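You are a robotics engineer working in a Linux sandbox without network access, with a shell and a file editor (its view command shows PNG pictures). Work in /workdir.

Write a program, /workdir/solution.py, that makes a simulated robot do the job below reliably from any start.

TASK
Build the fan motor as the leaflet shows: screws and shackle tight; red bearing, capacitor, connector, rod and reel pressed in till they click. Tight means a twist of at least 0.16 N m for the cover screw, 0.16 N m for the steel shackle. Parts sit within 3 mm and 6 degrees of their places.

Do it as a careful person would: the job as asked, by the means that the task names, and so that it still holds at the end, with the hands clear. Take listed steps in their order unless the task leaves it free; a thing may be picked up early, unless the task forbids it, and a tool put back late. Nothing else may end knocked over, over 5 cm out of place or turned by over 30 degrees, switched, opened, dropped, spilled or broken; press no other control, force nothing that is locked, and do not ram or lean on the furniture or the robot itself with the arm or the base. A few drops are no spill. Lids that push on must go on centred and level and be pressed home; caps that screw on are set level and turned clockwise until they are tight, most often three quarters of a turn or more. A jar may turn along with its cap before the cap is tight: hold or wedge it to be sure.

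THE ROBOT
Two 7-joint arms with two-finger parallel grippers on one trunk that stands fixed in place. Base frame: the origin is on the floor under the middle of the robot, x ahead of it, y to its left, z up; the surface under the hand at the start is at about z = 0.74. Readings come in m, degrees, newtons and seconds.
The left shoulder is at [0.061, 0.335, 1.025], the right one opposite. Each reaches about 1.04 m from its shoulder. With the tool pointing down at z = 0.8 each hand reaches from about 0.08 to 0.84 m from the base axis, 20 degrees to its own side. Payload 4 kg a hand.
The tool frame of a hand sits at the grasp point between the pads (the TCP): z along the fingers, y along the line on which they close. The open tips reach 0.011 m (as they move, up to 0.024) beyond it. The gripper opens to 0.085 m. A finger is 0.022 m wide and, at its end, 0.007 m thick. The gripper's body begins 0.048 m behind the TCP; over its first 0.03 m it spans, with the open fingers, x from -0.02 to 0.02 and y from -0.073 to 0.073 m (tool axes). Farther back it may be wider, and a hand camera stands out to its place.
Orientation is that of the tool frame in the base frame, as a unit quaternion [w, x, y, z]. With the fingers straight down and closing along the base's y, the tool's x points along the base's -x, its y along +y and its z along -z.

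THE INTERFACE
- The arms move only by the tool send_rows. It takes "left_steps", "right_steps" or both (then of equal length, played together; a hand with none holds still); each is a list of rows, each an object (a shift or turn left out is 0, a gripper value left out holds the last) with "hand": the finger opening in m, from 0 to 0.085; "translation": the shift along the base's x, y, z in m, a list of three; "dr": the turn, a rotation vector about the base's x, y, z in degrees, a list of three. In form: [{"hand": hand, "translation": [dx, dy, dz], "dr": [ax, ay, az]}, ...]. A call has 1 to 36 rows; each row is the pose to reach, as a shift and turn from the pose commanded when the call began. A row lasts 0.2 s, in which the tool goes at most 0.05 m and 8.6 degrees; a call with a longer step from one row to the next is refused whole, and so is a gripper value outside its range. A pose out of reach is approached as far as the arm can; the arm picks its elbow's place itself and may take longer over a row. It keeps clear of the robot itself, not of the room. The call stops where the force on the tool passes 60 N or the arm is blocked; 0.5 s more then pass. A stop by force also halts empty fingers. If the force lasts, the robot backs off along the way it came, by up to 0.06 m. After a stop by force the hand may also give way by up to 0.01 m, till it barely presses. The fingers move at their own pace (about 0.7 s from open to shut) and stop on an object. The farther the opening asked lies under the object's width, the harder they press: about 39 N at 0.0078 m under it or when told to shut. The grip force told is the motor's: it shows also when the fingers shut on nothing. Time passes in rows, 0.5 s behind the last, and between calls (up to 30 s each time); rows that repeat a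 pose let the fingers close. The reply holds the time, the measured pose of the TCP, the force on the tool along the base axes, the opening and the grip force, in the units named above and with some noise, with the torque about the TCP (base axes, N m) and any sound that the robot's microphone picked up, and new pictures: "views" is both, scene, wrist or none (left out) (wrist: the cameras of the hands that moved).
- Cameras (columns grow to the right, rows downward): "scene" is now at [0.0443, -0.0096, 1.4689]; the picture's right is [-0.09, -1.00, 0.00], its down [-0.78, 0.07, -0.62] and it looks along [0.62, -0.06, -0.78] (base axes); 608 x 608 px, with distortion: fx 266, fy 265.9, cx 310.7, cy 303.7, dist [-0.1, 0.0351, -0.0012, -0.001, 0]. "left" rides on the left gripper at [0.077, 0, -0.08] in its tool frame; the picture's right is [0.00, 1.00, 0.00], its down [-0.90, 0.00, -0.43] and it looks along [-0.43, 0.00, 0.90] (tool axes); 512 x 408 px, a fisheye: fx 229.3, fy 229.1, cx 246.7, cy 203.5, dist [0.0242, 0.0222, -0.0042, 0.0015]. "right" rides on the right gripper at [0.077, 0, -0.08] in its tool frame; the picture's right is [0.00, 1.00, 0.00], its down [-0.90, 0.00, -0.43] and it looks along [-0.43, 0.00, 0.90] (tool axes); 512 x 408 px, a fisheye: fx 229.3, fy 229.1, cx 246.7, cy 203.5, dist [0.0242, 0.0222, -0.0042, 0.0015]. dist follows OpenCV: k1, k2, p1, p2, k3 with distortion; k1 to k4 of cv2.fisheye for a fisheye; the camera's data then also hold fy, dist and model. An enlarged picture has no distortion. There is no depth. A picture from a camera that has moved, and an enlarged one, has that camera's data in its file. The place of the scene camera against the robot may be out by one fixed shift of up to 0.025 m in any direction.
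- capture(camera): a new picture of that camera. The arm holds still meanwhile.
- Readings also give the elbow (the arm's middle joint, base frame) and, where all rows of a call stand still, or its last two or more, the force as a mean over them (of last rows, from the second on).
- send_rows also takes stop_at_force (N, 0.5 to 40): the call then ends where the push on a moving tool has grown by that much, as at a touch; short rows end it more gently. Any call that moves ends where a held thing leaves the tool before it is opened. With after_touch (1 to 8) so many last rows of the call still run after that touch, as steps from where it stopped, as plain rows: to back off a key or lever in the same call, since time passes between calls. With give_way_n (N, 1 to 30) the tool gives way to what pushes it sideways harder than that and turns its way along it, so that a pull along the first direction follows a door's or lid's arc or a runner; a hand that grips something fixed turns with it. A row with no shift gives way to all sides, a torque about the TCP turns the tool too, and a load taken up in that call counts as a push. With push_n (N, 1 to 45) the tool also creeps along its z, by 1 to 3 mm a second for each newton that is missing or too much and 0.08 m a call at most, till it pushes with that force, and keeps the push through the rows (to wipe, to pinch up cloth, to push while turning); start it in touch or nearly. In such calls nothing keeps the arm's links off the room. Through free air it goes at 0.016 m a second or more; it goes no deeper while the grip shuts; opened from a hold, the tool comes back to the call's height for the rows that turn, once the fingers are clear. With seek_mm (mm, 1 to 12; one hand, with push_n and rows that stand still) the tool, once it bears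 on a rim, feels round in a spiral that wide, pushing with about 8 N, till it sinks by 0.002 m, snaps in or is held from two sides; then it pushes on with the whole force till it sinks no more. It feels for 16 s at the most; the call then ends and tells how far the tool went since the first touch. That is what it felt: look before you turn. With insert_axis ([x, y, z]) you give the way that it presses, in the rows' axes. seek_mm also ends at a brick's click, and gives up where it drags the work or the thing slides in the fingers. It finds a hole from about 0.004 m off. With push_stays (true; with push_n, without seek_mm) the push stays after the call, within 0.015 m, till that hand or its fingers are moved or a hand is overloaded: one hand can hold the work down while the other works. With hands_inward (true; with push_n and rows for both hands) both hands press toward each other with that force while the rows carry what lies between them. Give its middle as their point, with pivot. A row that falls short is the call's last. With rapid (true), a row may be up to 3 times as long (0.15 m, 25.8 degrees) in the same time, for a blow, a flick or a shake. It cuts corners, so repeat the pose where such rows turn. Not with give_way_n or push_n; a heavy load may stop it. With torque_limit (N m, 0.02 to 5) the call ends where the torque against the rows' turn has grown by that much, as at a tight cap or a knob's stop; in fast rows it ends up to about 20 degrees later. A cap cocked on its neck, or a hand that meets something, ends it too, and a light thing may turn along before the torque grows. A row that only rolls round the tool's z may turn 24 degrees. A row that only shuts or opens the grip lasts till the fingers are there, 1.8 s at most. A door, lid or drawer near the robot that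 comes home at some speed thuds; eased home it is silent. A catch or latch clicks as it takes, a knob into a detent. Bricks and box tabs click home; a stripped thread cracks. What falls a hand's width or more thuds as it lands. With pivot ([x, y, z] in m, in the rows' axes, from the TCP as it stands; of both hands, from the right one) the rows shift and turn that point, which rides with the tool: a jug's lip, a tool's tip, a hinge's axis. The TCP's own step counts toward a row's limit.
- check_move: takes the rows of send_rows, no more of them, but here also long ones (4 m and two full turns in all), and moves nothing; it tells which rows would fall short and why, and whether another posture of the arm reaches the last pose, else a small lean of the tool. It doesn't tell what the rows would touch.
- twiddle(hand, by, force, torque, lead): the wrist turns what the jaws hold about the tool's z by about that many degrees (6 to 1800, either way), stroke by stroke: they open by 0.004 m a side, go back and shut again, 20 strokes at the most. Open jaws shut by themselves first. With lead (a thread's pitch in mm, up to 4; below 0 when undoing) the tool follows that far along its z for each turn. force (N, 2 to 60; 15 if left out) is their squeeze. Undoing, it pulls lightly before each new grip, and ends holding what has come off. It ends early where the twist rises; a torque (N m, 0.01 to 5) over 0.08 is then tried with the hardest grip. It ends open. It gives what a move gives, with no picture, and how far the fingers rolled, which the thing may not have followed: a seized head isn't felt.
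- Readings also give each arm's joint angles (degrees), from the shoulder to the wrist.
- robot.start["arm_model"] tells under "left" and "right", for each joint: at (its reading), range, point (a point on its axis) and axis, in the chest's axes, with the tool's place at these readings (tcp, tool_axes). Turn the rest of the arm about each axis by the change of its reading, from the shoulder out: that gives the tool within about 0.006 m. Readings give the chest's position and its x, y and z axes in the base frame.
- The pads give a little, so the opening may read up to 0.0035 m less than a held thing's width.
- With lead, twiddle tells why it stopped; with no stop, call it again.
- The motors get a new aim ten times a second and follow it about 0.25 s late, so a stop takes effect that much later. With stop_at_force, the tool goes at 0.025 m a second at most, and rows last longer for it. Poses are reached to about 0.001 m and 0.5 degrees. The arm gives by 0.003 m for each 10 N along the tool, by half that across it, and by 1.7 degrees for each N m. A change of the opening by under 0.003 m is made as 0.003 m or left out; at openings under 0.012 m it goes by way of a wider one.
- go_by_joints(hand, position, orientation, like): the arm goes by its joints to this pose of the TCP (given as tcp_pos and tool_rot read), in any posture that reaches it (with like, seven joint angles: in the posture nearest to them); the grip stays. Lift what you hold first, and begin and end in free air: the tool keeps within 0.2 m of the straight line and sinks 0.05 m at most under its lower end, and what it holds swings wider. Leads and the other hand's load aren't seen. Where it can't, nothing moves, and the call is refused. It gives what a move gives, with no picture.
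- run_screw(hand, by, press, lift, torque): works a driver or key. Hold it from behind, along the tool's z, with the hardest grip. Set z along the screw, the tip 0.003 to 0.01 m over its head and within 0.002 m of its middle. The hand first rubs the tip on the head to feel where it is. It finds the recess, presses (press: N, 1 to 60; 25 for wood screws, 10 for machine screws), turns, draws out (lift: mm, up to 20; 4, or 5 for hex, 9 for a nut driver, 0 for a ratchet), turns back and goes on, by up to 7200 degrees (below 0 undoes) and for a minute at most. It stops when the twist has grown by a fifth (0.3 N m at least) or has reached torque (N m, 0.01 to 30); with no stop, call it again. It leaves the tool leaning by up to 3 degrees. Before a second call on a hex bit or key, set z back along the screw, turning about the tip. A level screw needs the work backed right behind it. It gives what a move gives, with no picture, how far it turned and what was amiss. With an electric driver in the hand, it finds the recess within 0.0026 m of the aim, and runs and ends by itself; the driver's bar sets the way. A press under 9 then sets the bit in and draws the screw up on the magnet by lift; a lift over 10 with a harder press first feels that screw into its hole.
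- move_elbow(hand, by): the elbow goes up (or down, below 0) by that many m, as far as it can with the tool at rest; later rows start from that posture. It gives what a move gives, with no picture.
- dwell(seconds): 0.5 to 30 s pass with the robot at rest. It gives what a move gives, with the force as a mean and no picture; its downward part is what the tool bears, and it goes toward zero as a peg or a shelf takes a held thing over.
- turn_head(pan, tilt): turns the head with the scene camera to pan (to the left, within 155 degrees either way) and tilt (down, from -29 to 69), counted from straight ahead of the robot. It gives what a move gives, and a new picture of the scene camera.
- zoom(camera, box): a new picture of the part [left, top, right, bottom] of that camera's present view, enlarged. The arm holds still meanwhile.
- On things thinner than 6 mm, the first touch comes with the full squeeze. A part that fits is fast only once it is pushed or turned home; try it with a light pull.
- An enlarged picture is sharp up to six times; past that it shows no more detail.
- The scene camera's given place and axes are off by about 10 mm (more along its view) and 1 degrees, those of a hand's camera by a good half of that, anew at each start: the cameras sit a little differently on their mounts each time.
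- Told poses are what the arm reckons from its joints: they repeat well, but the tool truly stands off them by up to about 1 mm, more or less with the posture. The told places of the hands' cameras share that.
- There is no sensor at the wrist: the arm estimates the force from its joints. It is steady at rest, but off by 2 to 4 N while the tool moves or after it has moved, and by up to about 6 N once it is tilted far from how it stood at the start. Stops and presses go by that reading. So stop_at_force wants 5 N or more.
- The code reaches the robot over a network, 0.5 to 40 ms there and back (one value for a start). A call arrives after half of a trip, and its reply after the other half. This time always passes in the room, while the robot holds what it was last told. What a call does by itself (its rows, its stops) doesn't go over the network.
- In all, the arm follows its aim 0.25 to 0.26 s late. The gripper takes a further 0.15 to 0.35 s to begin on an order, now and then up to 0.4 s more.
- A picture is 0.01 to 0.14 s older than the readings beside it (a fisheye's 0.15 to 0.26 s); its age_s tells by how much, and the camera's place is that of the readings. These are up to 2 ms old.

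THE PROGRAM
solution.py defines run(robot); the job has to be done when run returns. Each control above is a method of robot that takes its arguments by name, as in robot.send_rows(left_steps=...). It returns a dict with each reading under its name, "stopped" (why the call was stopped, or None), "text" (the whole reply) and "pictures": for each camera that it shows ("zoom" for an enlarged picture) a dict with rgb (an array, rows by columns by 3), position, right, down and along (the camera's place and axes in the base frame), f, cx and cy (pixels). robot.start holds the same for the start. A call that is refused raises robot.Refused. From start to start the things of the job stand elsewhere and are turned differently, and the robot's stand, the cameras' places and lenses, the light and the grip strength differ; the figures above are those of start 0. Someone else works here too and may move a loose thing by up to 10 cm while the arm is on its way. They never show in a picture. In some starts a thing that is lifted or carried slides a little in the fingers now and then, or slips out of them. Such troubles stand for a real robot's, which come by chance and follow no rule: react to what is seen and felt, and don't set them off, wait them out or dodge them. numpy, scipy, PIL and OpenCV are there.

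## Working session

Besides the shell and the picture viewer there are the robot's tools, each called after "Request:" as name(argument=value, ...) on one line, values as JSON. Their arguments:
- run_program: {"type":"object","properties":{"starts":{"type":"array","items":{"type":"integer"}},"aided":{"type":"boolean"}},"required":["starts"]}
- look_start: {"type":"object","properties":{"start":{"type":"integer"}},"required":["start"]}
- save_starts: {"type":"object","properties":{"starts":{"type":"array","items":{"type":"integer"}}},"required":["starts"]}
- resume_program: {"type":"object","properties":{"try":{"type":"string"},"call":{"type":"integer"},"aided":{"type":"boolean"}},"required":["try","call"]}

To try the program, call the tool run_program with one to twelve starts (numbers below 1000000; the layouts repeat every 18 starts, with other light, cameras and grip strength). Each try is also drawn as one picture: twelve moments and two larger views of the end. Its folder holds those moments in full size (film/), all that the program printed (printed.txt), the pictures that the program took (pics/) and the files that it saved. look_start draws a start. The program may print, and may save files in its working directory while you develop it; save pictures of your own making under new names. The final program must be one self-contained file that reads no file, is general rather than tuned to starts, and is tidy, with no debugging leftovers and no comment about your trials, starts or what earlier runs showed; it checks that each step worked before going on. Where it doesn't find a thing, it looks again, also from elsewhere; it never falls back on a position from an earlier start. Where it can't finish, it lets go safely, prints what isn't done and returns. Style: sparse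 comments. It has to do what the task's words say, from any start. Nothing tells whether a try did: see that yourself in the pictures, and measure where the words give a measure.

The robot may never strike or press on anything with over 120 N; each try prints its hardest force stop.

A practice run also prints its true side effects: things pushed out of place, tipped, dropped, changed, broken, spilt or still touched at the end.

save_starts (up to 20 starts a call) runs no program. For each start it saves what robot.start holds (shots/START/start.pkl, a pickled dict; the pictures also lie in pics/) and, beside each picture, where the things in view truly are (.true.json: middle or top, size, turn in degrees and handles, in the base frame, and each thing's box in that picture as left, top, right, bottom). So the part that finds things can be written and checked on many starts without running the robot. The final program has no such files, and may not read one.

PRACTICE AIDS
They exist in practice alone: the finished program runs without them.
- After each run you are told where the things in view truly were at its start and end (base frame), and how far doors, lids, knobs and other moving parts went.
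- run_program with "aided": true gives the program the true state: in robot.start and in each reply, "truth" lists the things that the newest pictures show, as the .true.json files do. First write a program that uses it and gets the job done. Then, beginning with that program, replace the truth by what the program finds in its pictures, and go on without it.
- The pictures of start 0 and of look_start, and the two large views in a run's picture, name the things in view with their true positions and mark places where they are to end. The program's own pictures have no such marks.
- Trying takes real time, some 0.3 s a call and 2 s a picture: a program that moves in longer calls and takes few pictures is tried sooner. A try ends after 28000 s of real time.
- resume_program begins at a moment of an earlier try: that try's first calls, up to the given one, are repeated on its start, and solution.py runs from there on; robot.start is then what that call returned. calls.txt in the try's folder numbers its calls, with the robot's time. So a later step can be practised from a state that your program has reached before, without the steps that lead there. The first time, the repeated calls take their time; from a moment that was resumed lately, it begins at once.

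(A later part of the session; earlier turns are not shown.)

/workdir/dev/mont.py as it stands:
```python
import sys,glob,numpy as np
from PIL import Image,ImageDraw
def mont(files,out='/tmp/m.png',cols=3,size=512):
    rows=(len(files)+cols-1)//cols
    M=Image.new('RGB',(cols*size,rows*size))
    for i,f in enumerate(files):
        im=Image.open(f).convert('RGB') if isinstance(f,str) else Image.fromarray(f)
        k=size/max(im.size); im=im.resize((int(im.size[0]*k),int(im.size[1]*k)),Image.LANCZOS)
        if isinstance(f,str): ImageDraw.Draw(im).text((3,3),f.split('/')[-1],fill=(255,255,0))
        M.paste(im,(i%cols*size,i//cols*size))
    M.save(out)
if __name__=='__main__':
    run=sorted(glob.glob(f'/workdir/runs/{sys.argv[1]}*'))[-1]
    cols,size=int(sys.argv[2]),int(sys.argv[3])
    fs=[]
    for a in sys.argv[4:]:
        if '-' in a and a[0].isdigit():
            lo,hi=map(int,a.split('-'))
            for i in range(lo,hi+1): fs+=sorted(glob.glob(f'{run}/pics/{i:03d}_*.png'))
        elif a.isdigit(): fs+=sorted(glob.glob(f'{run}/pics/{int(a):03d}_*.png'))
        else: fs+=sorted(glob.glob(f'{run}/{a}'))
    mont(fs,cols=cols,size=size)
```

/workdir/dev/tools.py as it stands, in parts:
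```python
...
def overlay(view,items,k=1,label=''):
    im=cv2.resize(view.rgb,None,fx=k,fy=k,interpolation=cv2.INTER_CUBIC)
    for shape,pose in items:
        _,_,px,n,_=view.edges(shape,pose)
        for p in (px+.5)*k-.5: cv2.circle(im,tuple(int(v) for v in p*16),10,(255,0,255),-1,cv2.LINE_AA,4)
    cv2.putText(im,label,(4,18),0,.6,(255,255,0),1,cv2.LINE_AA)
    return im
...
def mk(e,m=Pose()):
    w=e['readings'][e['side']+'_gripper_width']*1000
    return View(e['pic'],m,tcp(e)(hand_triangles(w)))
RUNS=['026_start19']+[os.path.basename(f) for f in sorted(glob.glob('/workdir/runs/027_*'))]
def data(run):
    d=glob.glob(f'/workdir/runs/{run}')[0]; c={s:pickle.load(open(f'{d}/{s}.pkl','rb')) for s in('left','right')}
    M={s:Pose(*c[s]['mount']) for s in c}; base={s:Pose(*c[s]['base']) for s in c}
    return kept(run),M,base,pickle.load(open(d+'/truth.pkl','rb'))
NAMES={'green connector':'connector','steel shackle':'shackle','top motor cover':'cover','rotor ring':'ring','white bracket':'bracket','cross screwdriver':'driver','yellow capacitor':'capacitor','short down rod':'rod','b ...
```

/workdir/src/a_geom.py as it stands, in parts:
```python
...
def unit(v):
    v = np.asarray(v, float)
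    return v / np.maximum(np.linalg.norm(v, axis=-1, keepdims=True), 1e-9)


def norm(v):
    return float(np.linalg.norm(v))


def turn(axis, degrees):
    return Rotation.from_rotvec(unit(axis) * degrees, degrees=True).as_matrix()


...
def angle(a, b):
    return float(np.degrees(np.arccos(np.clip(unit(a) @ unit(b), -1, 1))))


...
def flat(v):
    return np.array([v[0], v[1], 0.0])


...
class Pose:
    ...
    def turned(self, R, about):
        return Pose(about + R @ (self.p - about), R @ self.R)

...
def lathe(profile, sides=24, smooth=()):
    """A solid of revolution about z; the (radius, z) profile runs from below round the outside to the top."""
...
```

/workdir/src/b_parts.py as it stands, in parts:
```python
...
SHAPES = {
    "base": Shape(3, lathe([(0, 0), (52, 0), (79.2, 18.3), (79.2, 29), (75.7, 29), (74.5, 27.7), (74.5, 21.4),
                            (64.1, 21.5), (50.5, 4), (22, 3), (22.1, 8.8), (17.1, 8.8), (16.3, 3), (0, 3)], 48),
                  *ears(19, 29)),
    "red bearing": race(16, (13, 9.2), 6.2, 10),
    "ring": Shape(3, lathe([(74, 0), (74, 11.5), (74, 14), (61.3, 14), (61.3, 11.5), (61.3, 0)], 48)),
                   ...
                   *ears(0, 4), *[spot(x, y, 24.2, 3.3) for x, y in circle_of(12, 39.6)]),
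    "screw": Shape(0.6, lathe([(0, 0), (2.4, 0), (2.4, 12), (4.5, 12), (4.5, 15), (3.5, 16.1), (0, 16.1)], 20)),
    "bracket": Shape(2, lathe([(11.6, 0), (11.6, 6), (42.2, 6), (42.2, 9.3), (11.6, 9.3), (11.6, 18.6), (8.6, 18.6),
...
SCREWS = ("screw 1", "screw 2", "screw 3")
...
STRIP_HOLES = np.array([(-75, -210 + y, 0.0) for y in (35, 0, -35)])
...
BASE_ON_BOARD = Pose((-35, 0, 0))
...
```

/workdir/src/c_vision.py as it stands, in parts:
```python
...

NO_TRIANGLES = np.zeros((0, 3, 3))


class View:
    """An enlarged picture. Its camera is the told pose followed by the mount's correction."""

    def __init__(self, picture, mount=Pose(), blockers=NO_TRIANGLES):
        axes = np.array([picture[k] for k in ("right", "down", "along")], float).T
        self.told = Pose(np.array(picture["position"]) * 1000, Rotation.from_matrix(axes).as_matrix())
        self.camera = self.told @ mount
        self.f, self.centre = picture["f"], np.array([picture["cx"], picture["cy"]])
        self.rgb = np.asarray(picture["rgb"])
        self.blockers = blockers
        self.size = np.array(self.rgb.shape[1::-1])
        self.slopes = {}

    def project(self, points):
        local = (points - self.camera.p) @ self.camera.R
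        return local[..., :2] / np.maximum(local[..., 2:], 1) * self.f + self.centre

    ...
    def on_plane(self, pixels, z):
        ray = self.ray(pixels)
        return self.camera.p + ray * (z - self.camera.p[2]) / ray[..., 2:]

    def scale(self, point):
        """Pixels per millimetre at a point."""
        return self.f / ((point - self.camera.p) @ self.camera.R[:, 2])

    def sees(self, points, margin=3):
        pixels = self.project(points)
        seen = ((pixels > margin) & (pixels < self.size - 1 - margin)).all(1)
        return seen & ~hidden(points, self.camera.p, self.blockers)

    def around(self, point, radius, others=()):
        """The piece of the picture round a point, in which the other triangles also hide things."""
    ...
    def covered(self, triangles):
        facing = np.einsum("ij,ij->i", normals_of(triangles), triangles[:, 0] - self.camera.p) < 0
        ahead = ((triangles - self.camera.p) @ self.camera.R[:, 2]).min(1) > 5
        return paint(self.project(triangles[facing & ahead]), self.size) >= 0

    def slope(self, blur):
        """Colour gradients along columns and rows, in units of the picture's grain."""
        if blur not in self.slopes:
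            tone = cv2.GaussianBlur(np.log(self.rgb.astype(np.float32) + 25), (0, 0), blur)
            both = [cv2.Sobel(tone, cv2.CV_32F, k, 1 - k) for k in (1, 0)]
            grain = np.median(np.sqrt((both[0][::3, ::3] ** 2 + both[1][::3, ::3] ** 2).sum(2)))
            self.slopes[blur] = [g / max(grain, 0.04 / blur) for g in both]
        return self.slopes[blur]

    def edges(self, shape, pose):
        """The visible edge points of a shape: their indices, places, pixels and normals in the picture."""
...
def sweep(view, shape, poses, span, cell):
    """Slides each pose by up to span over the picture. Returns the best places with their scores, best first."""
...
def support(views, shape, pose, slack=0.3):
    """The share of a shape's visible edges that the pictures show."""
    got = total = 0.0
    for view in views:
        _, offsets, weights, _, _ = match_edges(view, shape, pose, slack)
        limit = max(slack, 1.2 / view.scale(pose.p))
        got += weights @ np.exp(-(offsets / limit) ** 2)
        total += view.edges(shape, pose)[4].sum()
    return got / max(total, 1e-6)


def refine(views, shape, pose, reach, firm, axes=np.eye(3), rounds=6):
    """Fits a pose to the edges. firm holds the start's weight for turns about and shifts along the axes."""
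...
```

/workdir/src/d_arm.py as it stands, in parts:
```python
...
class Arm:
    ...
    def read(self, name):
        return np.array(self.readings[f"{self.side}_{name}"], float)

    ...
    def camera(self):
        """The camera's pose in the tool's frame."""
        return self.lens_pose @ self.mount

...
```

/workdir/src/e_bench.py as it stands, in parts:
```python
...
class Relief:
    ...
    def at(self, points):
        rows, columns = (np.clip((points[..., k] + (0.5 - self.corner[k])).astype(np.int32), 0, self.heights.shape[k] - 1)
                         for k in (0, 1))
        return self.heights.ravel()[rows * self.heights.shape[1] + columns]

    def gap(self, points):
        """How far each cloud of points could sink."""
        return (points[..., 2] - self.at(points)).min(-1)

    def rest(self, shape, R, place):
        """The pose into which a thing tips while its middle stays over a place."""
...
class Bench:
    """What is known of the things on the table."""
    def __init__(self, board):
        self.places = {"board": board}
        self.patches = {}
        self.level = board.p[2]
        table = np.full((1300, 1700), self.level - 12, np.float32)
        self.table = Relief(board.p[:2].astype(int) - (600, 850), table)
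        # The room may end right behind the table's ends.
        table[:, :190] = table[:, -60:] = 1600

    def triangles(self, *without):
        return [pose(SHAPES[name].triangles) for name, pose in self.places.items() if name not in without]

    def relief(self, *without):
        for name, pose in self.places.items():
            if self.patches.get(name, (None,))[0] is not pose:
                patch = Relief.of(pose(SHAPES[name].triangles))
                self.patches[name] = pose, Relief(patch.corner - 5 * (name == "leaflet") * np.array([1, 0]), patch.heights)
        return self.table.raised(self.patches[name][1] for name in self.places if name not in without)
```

```bash
cd /workdir; python - <<'E'
import sys; sys.path.insert(0,'dev')
from tools import *
from collections import defaultdict
P=defaultdict(list)
for r in RUNS:
    K,M,base,T=data(r); b=base['left']@BASE_ON_BOARD.inv(); tint={}
    def lab(v):
        c=np.log(cv2.GaussianBlur(v.rgb,(0,0),1)+4.); return np.dstack([c[...,0]-c[...,1],c[...,2]-c[...,1],c[...,1]])
    for e in K:
        if e['side'] not in tint:
            v=mk(e,M[e['side']]); a=np.radians(np.arange(360)); q=v.project(base[e['side']](np.c_[110*np.cos(a),110*np.sin(a),0*a])).astype(int); tint[e['side']]=np.median(lab(v)[q[:,1],q[:,0]],0)
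    for e in K:
        if e['tag'] not in('tile','close'): continue
        v=mk(e,M[e['side']]); c=lab(v)-tint[e['side']]; g=np.mgrid[4:512:16,4:512:16].reshape(2,-1).T; W=v.on_plane(g,b.p[2]); Q=b.inv()(W); free=np.ones(len(g),bool)
        for t in T:
            ce=np.array(t['centre'])*1000
            if t['name'] in NAMES or 'lower' in t['name']: free&=np.linalg.norm(W[:,:2]-ce[:2],axis=1)>max(t['size'])*650+4
            if t['name'] not in NAMES: continue
            n=NAMES[t['name']]; rng=np.random.default_rng(0); a=rng.uniform(0,6.28,60); u=rng.uniform(0,1,60)
            lo,hi={'ring':(63,72),'spacer':(9,10.5),'red bearing':(10,12),'blue bearing':(11.5,13.5),'screw':(0,2),'stator':(30,52),'canopy':(20,40),'cover':(25,70),'bracket':(14,38),'rod':(0,7),'connector':(0,6),'capacitor':(0,8),'reel':(0,9),'shackle':(0,12),'driver':(0,8)}[n]
            if t['tilt']>20 and n in('spacer','blue bearing'): continue
            if n=='driver': ce=ce+(0,-14+7.5,0)+Y*0+Y*(8 if 0 else 95)
            pts=ce+np.c_[np.cos(a),np.sin(a),0*a]*(lo+u*(hi-lo))[:,None]+Z*{'ring':7,'spacer':4,'red bearing':5,'blue bearing':5.5,'stator':-12}.get(n,0)
            q=v.project(pts[v.sees(pts)]).astype(int); P[n]+=list(c[q[:,1],q[:,0]])
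        on=(abs(Q[:,0])<155)&(abs(Q[:,1])<385)&free&(np.hypot(Q[:,0]+85,Q[:,1]-150)>40)&((abs(Q[:,0]+75)>14)|(abs(Q[:,1]+240)>85)); tb=(Q[:,0]>-170)&(Q[:,0]<190)&(abs(Q[:,1])>392)&(abs(Q[:,1])<600)&free
        P['board']+=list(c[g[on,1],g[on,0]]); P['table']+=list(c[g[tb,1],g[tb,0]])
for n,c in P.items():
    c=np.array(c); print(n.ljust(13),len(c),*[np.percentile(c[:,k],[2,15,50,85,98]) for k in range(3)])
E
```

```text
ring          2037 [0.11 0.15 0.18 0.2  0.22] [0.08 0.11 0.13 0.16 0.19] [0.56 0.87 1.11 1.28 1.36]
stator        1350 [0.17 0.25 0.74 0.92 1.2 ] [-1.09 -0.84 -0.44  0.15  0.2 ] [-1.12 -0.57  0.02  0.53  1.04]
blue bearing  2033 [-0.33 -0.28 -0.23  0.02  0.15] [0.19 0.42 0.68 0.71 0.73] [0.12 0.22 0.32 0.55 1.17]
cover         1495 [0.2  0.25 0.27 0.29 0.3 ] [-0.19 -0.16 -0.12 -0.04  0.14] [-0.11  0.76  0.98  1.1   1.2 ]
bracket       2023 [0.17 0.19 0.2  0.21 0.22] [0.09 0.11 0.12 0.13 0.14] [0.51 0.87 1.04 1.14 1.22]
canopy        1873 [0.31 0.5  0.64 0.71 0.78] [-0.27 -0.03  0.02  0.08  0.18] [-1.33 -0.45 -0.26  0.06  0.55]
red bearing   1858 [0.13 0.37 1.08 1.21 1.26] [-0.06 -0.03  0.04  0.14  0.18] [-0.2  -0.11  0.04  0.71  1.31]
screw         7038 [0.07 0.17 0.22 0.29 0.41] [-0.19 -0.04  0.05  0.12  0.16] [-0.71 -0.25  0.18  0.62  1.1 ]
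capacitor     2103 [0.27 0.36 0.38 0.4  0.41] [-1.4  -1.1  -0.81 -0.66 -0.51] [0.72 0.84 0.92 1.04 1.13]
connector     2309 [-0.68 -0.55 -0.39 -0.29  0.33] [-0.45 -0.41 -0.3  -0.24 -0.17] [-0.26  0.41  0.57  0.67  0.8 ]
rod           1560 [0.34 0.41 0.5  0.55 0.6 ] [-0.27 -0.17 -0.11 -0.03  0.09] [-1.07 -0.94 -0.79 -0.63 -0.45]
shackle       2246 [0.14 0.15 0.17 0.23 0.33] [-0.05  0.06  0.14  0.15  0.16] [-0.44  0.41  0.65  0.82  0.94]
reel          1560 [0.17 0.19 0.21 0.23 0.26] [0.05 0.1  0.13 0.15 0.17] [-1.   -0.76 -0.52 -0.31 -0.15]
board         81352 [-0.09 -0.05  0.    0.05  0.28] [-0.16 -0.02  0.01  0.02  0.04] [-0.27 -0.05  0.09  0.24  1.09]
table         39155 [0.36 0.39 0.41 0.43 0.45] [-0.2  -0.17 -0.13 -0.09 -0.04] [-0.2   0.13  0.37  0.61  0.72]
spacer        1534 [0.14 0.24 0.29 0.33 0.41] [-0.64 -0.49 -0.43 -0.35 -0.02] [-0.33  0.37  0.84  1.12  1.29]
driver        672 [0.21 0.22 0.6  0.74 0.88] [-0.57 -0.4  -0.15  0.11  0.14] [-1.31 -0.37  0.09  0.5   0.7 ]
```

```bash
cd /workdir; python - <<'E'
s=open('src/c_vision.py').read()
s=s.replace('''    def __init__(self, picture, mount=Pose(), blockers=NO_TRIANGLES):''','''    def __init__(self, picture, mount=Pose(), blockers=NO_TRIANGLES, tint=0):''').replace('''        self.blockers = blockers
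''','''        self.blockers, self.tint = blockers, tint
''').replace('''    def slope(self, blur):''','''    def tones(self):
        """Red and blue against green, and brightness: as logarithms, counted from the board's own."""
        red, green, blue = np.log(cv2.GaussianBlur(self.rgb, (0, 0), 0.8).astype(np.float32) + 4).transpose(2, 0, 1)
        return np.dstack([red - green, blue - green, green]) - self.tint

    def mask(self, *colours):
        tones = self.tones()
        return np.any([((tones > low) & (tones < high)).all(2) for low, high in (np.transpose(COLOURS[c]) for c in colours)], 0)

    def sample(self, layer, points):
        return cv2.remap(layer.astype(np.float32), self.project(points).astype(np.float32), None, cv2.INTER_LINEAR)

    def slope(self, blur):''').replace('''NO_TRIANGLES = np.zeros((0, 3, 3))
''','''NO_TRIANGLES = np.zeros((0, 3, 3))
COLOURS = {  # ranges of View.tones
    "wood": ((0.33, 0.52), (-0.26, -0.02), (-0.5, 1.2)),
    "grey": ((0.11, 0.33), (-0.02, 0.26), (-1.5, 2)),
    "white": ((0.08, 0.3), (0.02, 0.24), (0.45, 2)),
    "black": ((0.11, 0.32), (0.02, 0.26), (-2, -0.12)),
    "cream": ((0.17, 0.34), (-0.26, -0.02), (0.4, 2)),
    "brass": ((0.12, 0.5), (-0.9, -0.29), (-0.7, 2)),
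    "yellow": ((0.2, 0.6), (-2.5, -0.5), (-0.2, 2)),
    "green": ((-1.2, -0.2), (-0.7, -0.14), (-0.5, 2)),
    "blue": ((-0.7, 0.05), (0.35, 1.2), (-0.6, 2)),
    "red": ((0.85, 1.8), (-0.2, 0.3), (-0.6, 1)),
    "brown": ((0.46, 0.85), (-0.07, 0.2), (-1.5, 0.4)),
    "dark brown": ((0.36, 0.75), (-0.3, 0.12), (-1.8, -0.45)),
    "copper": ((0.6, 1.6), (-1.5, -0.3), (-1, 1.5)),
}
''')
open('src/c_vision.py','w').write(s)
s=open('src/b_parts.py').read()
s=s.replace('lathe([(0, 0), (2.4, 0), (2.4, 12),','lathe([(0, 0), (1.9, 0), (2.4, 0.6), (2.4, 12),').replace("(0, 16.1)], 20)),","(0, 16.1)], 16, smooth=(2,))),")
open('src/b_parts.py','w').write(s)
E
cat > src/f_find.py <<'E'
# ---------------------------------------------------------------- finding things

STANDING, ON_SIDE, ON_BACK, OVERTURNED = np.eye(3), turn(Y, 90), turn(X, 90), turn(Y, 180)

# Colours (the first one is searched for), the radii of that patch, and each resting face with its range of yaw.
Looks = namedtuple("Looks", "colours radii faces")
LOOKS = {
    "cover": Looks(("cream",), (0, 80), ((STANDING, 120),)),
    "stator": Looks(("copper", "grey"), (25, 58), ((STANDING, 1),)),
    "canopy": Looks(("brown", "dark brown"), (0, 50), ((STANDING, 1), (ON_SIDE, 360))),
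    "ring": Looks(("white", "grey"), (60, 75), ((STANDING, 1),)),
    "bracket": Looks(("white", "grey"), (0, 42), ((STANDING, 360), (OVERTURNED, 1))),
    "rod": Looks(("dark brown", "brown", "grey"), (0, 14), ((STANDING, 1), (ON_SIDE, 360))),
    "driver": Looks(("black", "copper", "grey"), (0, 17), ((ON_SIDE, 360),)),
    "capacitor": Looks(("yellow",), (0, 17), ((STANDING, 180), (ON_BACK, 180), (ON_SIDE, 180))),
    "connector": Looks(("green", "brass"), (0, 12), ((STANDING, 180), (ON_BACK, 180), (ON_SIDE, 180))),
    "red bearing": Looks(("red", "grey"), (8, 14), ((STANDING, 1), (ON_SIDE, 180))),
    "blue bearing": Looks(("blue", "grey"), (9, 15), ((STANDING, 1), (ON_SIDE, 180))),
    "spacer": Looks(("brass",), (6, 12), ((STANDING, 1), (ON_SIDE, 180))),
    "reel": Looks(("black", "grey"), (0, 14), ((ON_SIDE, 180),)),
    "shackle": Looks(("grey",), (0, 17), ((STANDING, 180), (ON_SIDE, 360), (ON_BACK, 360), (OVERTURNED, 180))),
    **dict.fromkeys(SCREWS, Looks(("grey",), (0, 5), ((ON_SIDE, 360), (OVERTURNED, 1)))),
}


def likeness(pieces, name, pose):
    """How well a pose explains the edges and the colours of the pictures, up to 1."""
    shape, shared, either = SHAPES[name], 0, 1
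    for piece in pieces:
        free = ~piece.covered(piece.blockers)
        inside, coloured = piece.covered(pose(shape.triangles)) & free, piece.mask(*LOOKS[name].colours) & free
        near = cv2.dilate(inside.astype(np.uint8), np.ones((3, 3), np.uint8), iterations=int(5 * piece.scale(pose.p))) > 0
        shared += (inside & coloured).sum() / piece.scale(pose.p) ** 2
        either += (inside | coloured & near).sum() / piece.scale(pose.p) ** 2
    return (support(pieces, shape, pose, 0.4) + shared / either) / 2


class Finder:
    def __init__(self, bench):
        self.bench = bench

    def sightings(self, views, name):
        """Places where the views show a patch of the thing's colour that nothing known explains, best first."""
        (inner, outer), board = LOOKS[name].radii, self.bench.places["board"]
        cell, found = max(1, outer / 14), []
        reach = int((1.5 * outer + 4) / cell)
        r = np.hypot(*np.mgrid[-reach:reach + 1, -reach:reach + 1]) * cell
        core = (r >= inner) & (r <= outer)
        kernel = (core - 0.35 * ((r > 1.15 * outer + 2) & (r < reach * cell) | (r < 0.8 * inner))) / core.sum()
        height = min(SHAPES[name].middle[2], 35)
        for view in views:
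            corners = view.on_plane([(0, 0), (0, view.size[1]), (view.size[0], 0), view.size], board.p[2] + height)
            low, high = np.maximum(corners.min(0)[:2], board.p[:2] - (350, 680)), np.minimum(corners.max(0)[:2], board.p[:2] + (450, 680))
            grid = np.mgrid[low[0]:high[0]:cell, low[1]:high[1]:cell].transpose(1, 2, 0)
            grid = np.dstack([grid, np.full(grid.shape[:2], board.p[2] + height)])
            known = view.covered(np.concatenate([view.blockers, self.bench.floor, *self.bench.triangles("board", name)]))
            known = cv2.dilate(known.astype(np.uint8), np.ones((5, 5), np.uint8)) > 0
            response = cv2.filter2D(view.sample(view.mask(LOOKS[name].colours[0]) & ~known, grid), -1, kernel, borderType=0)
            peaks = (response > 0.15) & (response == cv2.dilate(response, np.ones((reach, reach), np.uint8)))
            found += zip(response[peaks], grid[peaks])
        places = []
        for _, place in sorted(found, key=lambda f: -f[0]):
            if all(norm(place - other) > 0.6 * outer + 5 for other in places):
                places.append(place)
        return places

    def rests(self, name, place, ground):
        """The poses in which a thing may lie at about a place."""
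        shape, poses = SHAPES[name], []
        nearby = ground.at(place + np.mgrid[-1:1:15j, -1:1:15j, 0:1].reshape(3, -1).T * shape.radius)
        level = np.ptp(nearby) < 1
        shifts = [0 * X] if level else [0 * X, 5 * X, -5 * X, 5 * Y, -5 * Y]
        for face, span in LOOKS[name].faces:
            for yaw in range(0, span, 12):
                if level and yaw:
                    poses.append(poses[-1].turned(turn(Z, 12), poses[-1](shape.middle)))
                    continue
                tried = []
                for shift in shifts:
                    pose = ground.rest(shape, turn(Z, yaw) @ face, place + shift)
                    if all(angle(pose.R[2], other.R[2]) > 7 or abs(pose.p[2] - other.p[2]) > 4 for other in tried):
                        tried.append(pose)
                poses += tried
        holes = self.bench.places["board"](STRIP_HOLES) if name in SCREWS else []
        return poses + [Pose(hole) for hole in holes if norm(flat(hole - place)) < 12]

    def fit(self, views, name, place, span):
        """The likeliest pose of a thing within span of a place, with its likeness."""
        shape, ground = SHAPES[name], self.bench.relief(name)
        others = self.bench.triangles(name, "board")
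        pieces = [v.around(place, shape.radius + span + 4, others) for v in views if v.sees(place[None], -10).all()]
        ball = place + shape.radius * 0.6 * np.vstack([np.eye(3), -np.eye(3)[:2], [0, 0, 0]])
        pieces.sort(key=lambda v: -v.sees(ball).mean() ** 3 * v.scale(place) * -unit(place - v.camera.p)[2])
        pieces, best = pieces[:3], (0, None)
        if not pieces:
            return best
        eye = pieces[0].camera.p
        poses = [pose + flat(pieces[0].on_plane(pieces[0].project(place), pose(shape.middle)[2]) - pose(shape.middle))
                 for pose in self.rests(name, place, ground)]
        for _, pose in sweep(pieces[0], shape, poses, span, np.clip(shape.radius / 25, 0.5, 2))[:8]:
            pose = refine(pieces[:1], shape, pose, 1 + shape.radius / 25, (0.5, 0.5, 0, 0, 0, 5), rounds=4)
            if pose.tilt > 15 or name not in SCREWS:
                ray = unit(eye - pose.p)
                pose = pose + ray / ray[2] * np.clip(-ground.gap(pose(shape.skin)), -4, 4)
            pose = refine(pieces, shape, pose, 1.2, (0.2, 0.2, 0, 0, 0, 3), rounds=4)
            best = max(best, (likeness(pieces, name, pose), pose), key=lambda b: b[0])
        return best
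E
python - <<'E'
s=open('/workdir/src/e_bench.py').read()
s=s.replace('''        table[:, :190] = table[:, -60:] = 1600
''','''        table[:, :190] = table[:, -60:] = 1600
        self.floor = NO_TRIANGLES

    def find_front_edge(self, views):
        """Marks what lies beyond the table's front edge."""
        board = self.places["board"]
        grid = board(np.mgrid[-165:-320:-1, -380:380:10, -12:-11].transpose(1, 2, 3, 0)[:, :, 0])
        wood = np.max([view.sample(view.mask("wood"), grid) for view in views], 0).mean(1)
        edge = -165 - np.argmax(np.r_[wood, 0] < 0.5 * wood.max())
        self.floor = board(np.concatenate([box(edge - 200, edge, y, y + 100, -13, -12).triangles for y in range(-700, 700, 100)]))
''')
open('/workdir/src/e_bench.py','w').write(s)
E
cat >> dev/tools.py <<'E'
def setup(r):
    K,M,base,T=data(r); tint={}
    for e in K:
        if e['side'] not in tint:
            v=mk(e,M[e['side']]); a=np.radians(np.arange(360)); tint[e['side']]=np.median(v.sample(v.tones(),base[e['side']](np.c_[110*np.cos(a),110*np.sin(a),0*a])[None])[0],0)
    for e in K:
        e['v']=mk(e,M[e['side']]); e['v'].tint=tint[e['side']]
    wide=[e['v'] for e in K if e['tag']=='wide']; tiles=[e['v'] for e in K if e['tag']=='tile']
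    b=refine(wide+tiles,SHAPES['board'],base['left']@BASE_ON_BOARD.inv(),5,(1e4,1e4,0,0,0,1e4))
    B=Bench(b); B.places['base']=base['left']; B.find_front_edge(wide)
    return K,T,B,wide,tiles
def centre(name,pose):
    S=SHAPES[name]; return pose((S.low+S.high)/2)
def err(name,pose,T):
    c=centre(name,pose); t=min((t for t in T if NAMES.get(t['name'])==name.rstrip(' 123')),key=lambda t:norm(np.array(t['centre'])*1000-c))
    dt=pose.tilt-t['tilt']
    if name in('capacitor','connector','spacer','red bearing','blue bearing'): dt=min(dt,180-pose.tilt-t['tilt'],key=abs)
    if name in('reel','driver'): dt=pose.tilt-90
    return c-np.array(t['centre'])*1000,dt
E
cat > /tmp/t4.py <<'E'
import sys; sys.path.insert(0,'dev')
from tools import *
for r in RUNS[int(sys.argv[1]):int(sys.argv[2])]:
    K,T,B,wide,tiles=setup(r); F=Finder(B); print(r,B.floor[...,0].max()-B.places['board'].p[0])
    for name in LOOKS:
        t=time.time(); V=wide if SHAPES[name].radius>40 else tiles
        P=F.sightings(V,name); t1=time.time()-t
        res=[F.fit(wide+tiles,name,p,8+SHAPES[name].radius*.4) for p in P[:3]]
        if not res: print('  ',name,'none'); continue
        s,q=max(res,key=lambda a:a[0])
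        if q is None: print('  ',name,'nofit'); continue
        B.places[name]=q; d,dt=err(name,q,T)
        print('  ',name.ljust(12),len(P),np.array([a[0] for a in res]),d.round(1),round(dt),'t %.1f %.1f'%(t1,time.time()-t), '<<<' if norm(d)>3 or abs(dt)>6 else '')
E
python /tmp/t4.py 0 2
```

```text
026_start19 -164.73339016535638
   cover        1 [0.73] [ 0.  -0.4  1.6] 0 t 0.0 1.3 
   stator       1 [0.58] [ 0.1 -0.4 -0.5] 0 t 0.1 0.2 
   canopy       1 [0.67] [-0.1 -0.6  0.5] 0 t 0.1 0.9 
   ring         4 [0.71 0.21 0.19] [0.1 0.5 0.9] 2 t 0.1 0.3 
   bracket      8 [0.82 0.47 0.49] [ 0.6 -0.1  3.1] 178 t 0.1 1.5 <<<
   rod          5 [0.63 0.63 0.55] [ 0.2 -1.3  1.1] 0 t 0.3 2.8 Traceback (most recent call last):
  File "/tmp/t4.py", line 12, in <module>
    B.places[name]=q; d,dt=err(name,q,T)
                           ~~~^^^^^^^^^^
  File "/workdir/dev/tools.py", line 124, in err
    c=centre(name,pose); t=min((t for t in T if NAMES.get(t['name'])==name.rstrip(' 123')),key=lambda t:norm(np.array(t['centre'])*1000-c))
                           ~~~^^^^^^^^^^^^^^^^^^^^^^^^^^^^^^^^^^^^^^^^^^^^^^^^^^^^^^^^^^^^^^^^^^^^^^^^^^^^^^^^^^^^^^^^^^^^^^^^^^^^^^^^^^^^^
ValueError: min() iterable argument is empty
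```

```bash
cd /workdir; python - <<'E'
s=open('src/e_bench.py').read()
s=s.replace("edge = -165 - np.argmax(np.r_[wood, 0] < 0.5 * wood.max())","edge = -165 - np.flatnonzero(wood >= 0.5 * wood.max())[-1]")
open('src/e_bench.py','w').write(s)
s=open('src/c_vision.py').read()
s=s.replace('''    """The share of a shape's visible edges that the pictures show."""''','''    """How much of a shape's visible edges the pictures show; about 1 for a plain match."""''').replace('''        total += view.edges(shape, pose)[4].sum()
''','''        total += 0.3 * view.edges(shape, pose)[4].sum() + 5 * shape.radius
''')
open('src/c_vision.py','w').write(s)
s=open('dev/tools.py').read()
s=s.replace("    c=centre(name,pose); t=min(","    if not any(NAMES.get(t['name'])==name.rstrip(' 123') for t in T): return np.zeros(3),0\n    c=centre(name,pose); t=min(")
open('dev/tools.py','w').write(s)
E
python /tmp/t4.py 0 2
```

```text
026_start19 -184.73338871487033
   cover        1 [0.99] [ 0.  -0.4  1.6] 0 t 0.1 1.5 
   stator       1 [0.71] [ 0.1 -0.4 -0.5] 0 t 0.1 0.3 
   canopy       1 [0.82] [-0.1 -0.6  0.5] 0 t 0.1 0.9 
   ring         5 [0.94 0.24 0.21] [0.1 0.5 0.9] 2 t 0.1 0.4 
   bracket      8 [0.94 0.46 0.5 ] [ 0.6 -0.1  3.1] 178 t 0.1 1.5 <<<
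   rod          5 [0.61 0.61 0.53] [ 0.2 -1.3  1.1] 0 t 0.2 2.9 
   driver       3 [0.43 0.14 0.4 ] [0. 0. 0.] 0 t 0.2 2.7 
   capacitor    2 [0.75 0.12] [-1.2  0.2  1.8] -1 t 0.3 1.3 
   connector    1 [0.83] [ 0.3 -1.   2.1] -4 t 0.3 0.6 
   red bearing  1 [0.82] [0.3 0.3 1.2] 3 t 0.3 0.6 
   blue bearing 1 [0.88] [-0.5 -0.4  1.3] 2 t 0.3 0.8 
   spacer       1 [0.59] [-0.   0.1  1.5] 2 t 0.4 0.8 
   reel         1 [0.74] [-0.5 -0.6  0.6] 0 t 0.4 0.6 
   shackle      1 [0.72] [-0.7 -0.2  0.7] 0 t 0.3 0.8 
   screw 1      13 [0.4  0.4  0.48] [ 0.1 -2.   1.5] 2 t 0.4 1.4 
   screw 2      12 [0.4  0.4  0.17] [-0.6 -0.4  0.8] 4 t 0.4 1.6 
   screw 3      11 [0.4  0.17 0.31] [-1.6 -0.9  1.4] -1 t 0.4 1.6 
027_start20 -184.2890900144917
   cover        1 [0.91] [-2.2  1.4  1.6] 0 t 0.1 1.0 <<<
   stator       1 [0.65] [ 1.1  2.3 -0.8] 0 t 0.1 0.2 
   canopy       1 [0.9] [1.2 1.6 0.9] 0 t 0.1 0.9 
   ring         5 [0.91 0.24 0.21] [0.9 1.1 1. ] 2 t 0.1 0.3 
   bracket      7 [0.94 0.5  0.5 ] [1.2 0.4 3.5] 178 t 0.1 1.4 <<<
   rod          3 [0.55 0.54 0.55] [-0.5  1.1  1.5] 0 t 0.2 3.2 
   driver       3 [0.36 0.44 0.38] [0. 0. 0.] 0 t 0.2 3.3 
   capacitor    1 [0.37] [-7.3  6.1  6.3] 89 t 0.3 0.8 <<<
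   connector    1 [0.72] [ 0.2 -0.6  5.6] -6 t 0.4 0.9 <<<
   red bearing  1 [0.88] [1.2 2.1 1.4] 1 t 0.4 0.8 
   blue bearing 1 [1.08] [-0.4  0.9  1.9] 3 t 0.4 0.8 
   spacer       1 [0.81] [-1.5  0.9  1.5] 2 t 0.4 0.6 
   reel         1 [0.54] [-1.9  0.5  1. ] 1 t 0.4 0.8 
   shackle      2 [0.66 0.28] [-4.3  1.2  2.3] 173 t 0.3 1.8 <<<
   screw 1      10 [0.09 0.35 0.44] [-1.9  1.9  0.9] 4 t 0.3 1.3 
   screw 2      9 [0.09 0.35 0.26] [-1.  -1.   0.9] 1 t 0.4 1.7 
   screw 3      8 [0.09 0.26 0.4 ] [-1.1  0.7  0.9] 0 t 0.4 1.6 
```

```bash
cd /workdir; cat > /tmp/t4.py <<'E'
import sys; sys.path.insert(0,'dev')
from tools import *
from multiprocessing import Pool
def one(r):
    K,T,B,wide,tiles=setup(r); F=Finder(B); out=[]; ims=[]; sc={}; t0=time.time()
    for name in LOOKS:
        V=wide if SHAPES[name].radius>40 else tiles
        P=F.sightings(V,name); res=[]
        for p in P[:6]:
            res.append(F.fit(wide+tiles,name,p,8+SHAPES[name].radius*.4))
            if res[-1][0]>(.6 if name not in SCREWS else .45): break
        s,q=max(res+[(0,None)],key=lambda a:a[0])
        if q is None: out.append(f'{name} none'); continue
        B.places[name]=q; d,dt=err(name,q,T); sc[name]=s; S=SHAPES[name]
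        if norm(d)>4 or abs(dt)>10 or name in sys.argv[3:]:
            out.append(f'{name} {np.array([a[0] for a in res])} {d.round()} {dt:.0f}')
            c=centre(name,q)-d; v=max((v for v in wide+tiles if v.sees(c[None],15).all()),key=lambda v:v.scale(c)*-unit(c-v.camera.p)[2],default=wide[0]).around(c,S.radius+12,B.triangles(name,'board'))
            k=256/max(v.size); a=overlay(v,[(S,q)],k,r[-2:]+name); m=cv2.resize((v.mask(*LOOKS[name].colours)*255).astype(np.uint8),a.shape[1::-1]); ims+=[a,np.dstack([m]*3)]
    return f"{r[-2:]} {time.time()-t0:.0f}s "+' '.join('%.0f'%(100*v) for v in sc.values())+' || '+'; '.join(out),ims
with Pool(2) as p: R=p.map(one,RUNS[int(sys.argv[1]):int(sys.argv[2])])
for t,_ in R: print(t)
mont(sum((a for _,a in R),[])[:48],cols=8,size=240)
E
OMP_NUM_THREADS=1 OPENBLAS_NUM_THREADS=1 python /tmp/t4.py 0 6
```

```text
19 20s 99 71 82 94 94 61 43 75 83 82 88 59 74 72 48 44 40 || bracket [0.94] [ 1. -0.  3.] 178; screw 2 [0.4  0.4  0.17 0.31 0.44 0.15] [ -57. -147.    6.] 89
20 24s 91 65 90 91 94 55 44 37 72 88 108 81 54 66 44 40 35 || bracket [0.94] [1. 0. 3.] 178; capacitor [0.37] [-7.  6.  6.] 89; connector [0.72] [ 0. -1.  6.] -6; shackle [0.66] [-4.  1.  2.] 173
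22 17s 106 77 88 98 101 63 48 77 68 96 101 81 69 65 46 53 38 || screw 1 [0.46] [ 1. -1.  4.] 1; screw 3 [0.36 0.15 0.25 0.38 0.19 0.21] [-24.  50.  24.] 12
23 23s 112 78 76 96 102 65 42 94 54 84 113 68 55 46 44 37 || driver [0.4  0.37 0.38 0.42 0.41 0.41] [-181.  -84.  -15.] -3; spacer none; shackle [0.42 0.42 0.43 0.55 0.29 0.26] [ 4. -1.  0.] -1; screw 3 [0.12 0.18 0.18 0.37 0.18 0.34] [-55. -24.   1.] 10
24 25s 95 84 89 109 102 57 45 63 95 90 95 57 86 41 36 32 || capacitor [0.63] [-1.  0.  7.] -42; connector none; spacer [0.95] [1. 1. 0.] 11; screw 2 [0.3  0.32 0.14 0.13 0.36 0.25] [220. 170.  12.] 172; screw 3 [0.3  0.32 0.14 0.13 0.25 0.21] [-5.  1.  6.] 80
25 18s 105 72 93 97 100 62 48 83 72 99 109 80 62 62 49 44 31 || screw 3 [0.26 0.22 0.2  0.31 0.15 0.1 ] [ 50. 602.  11.] 91
```

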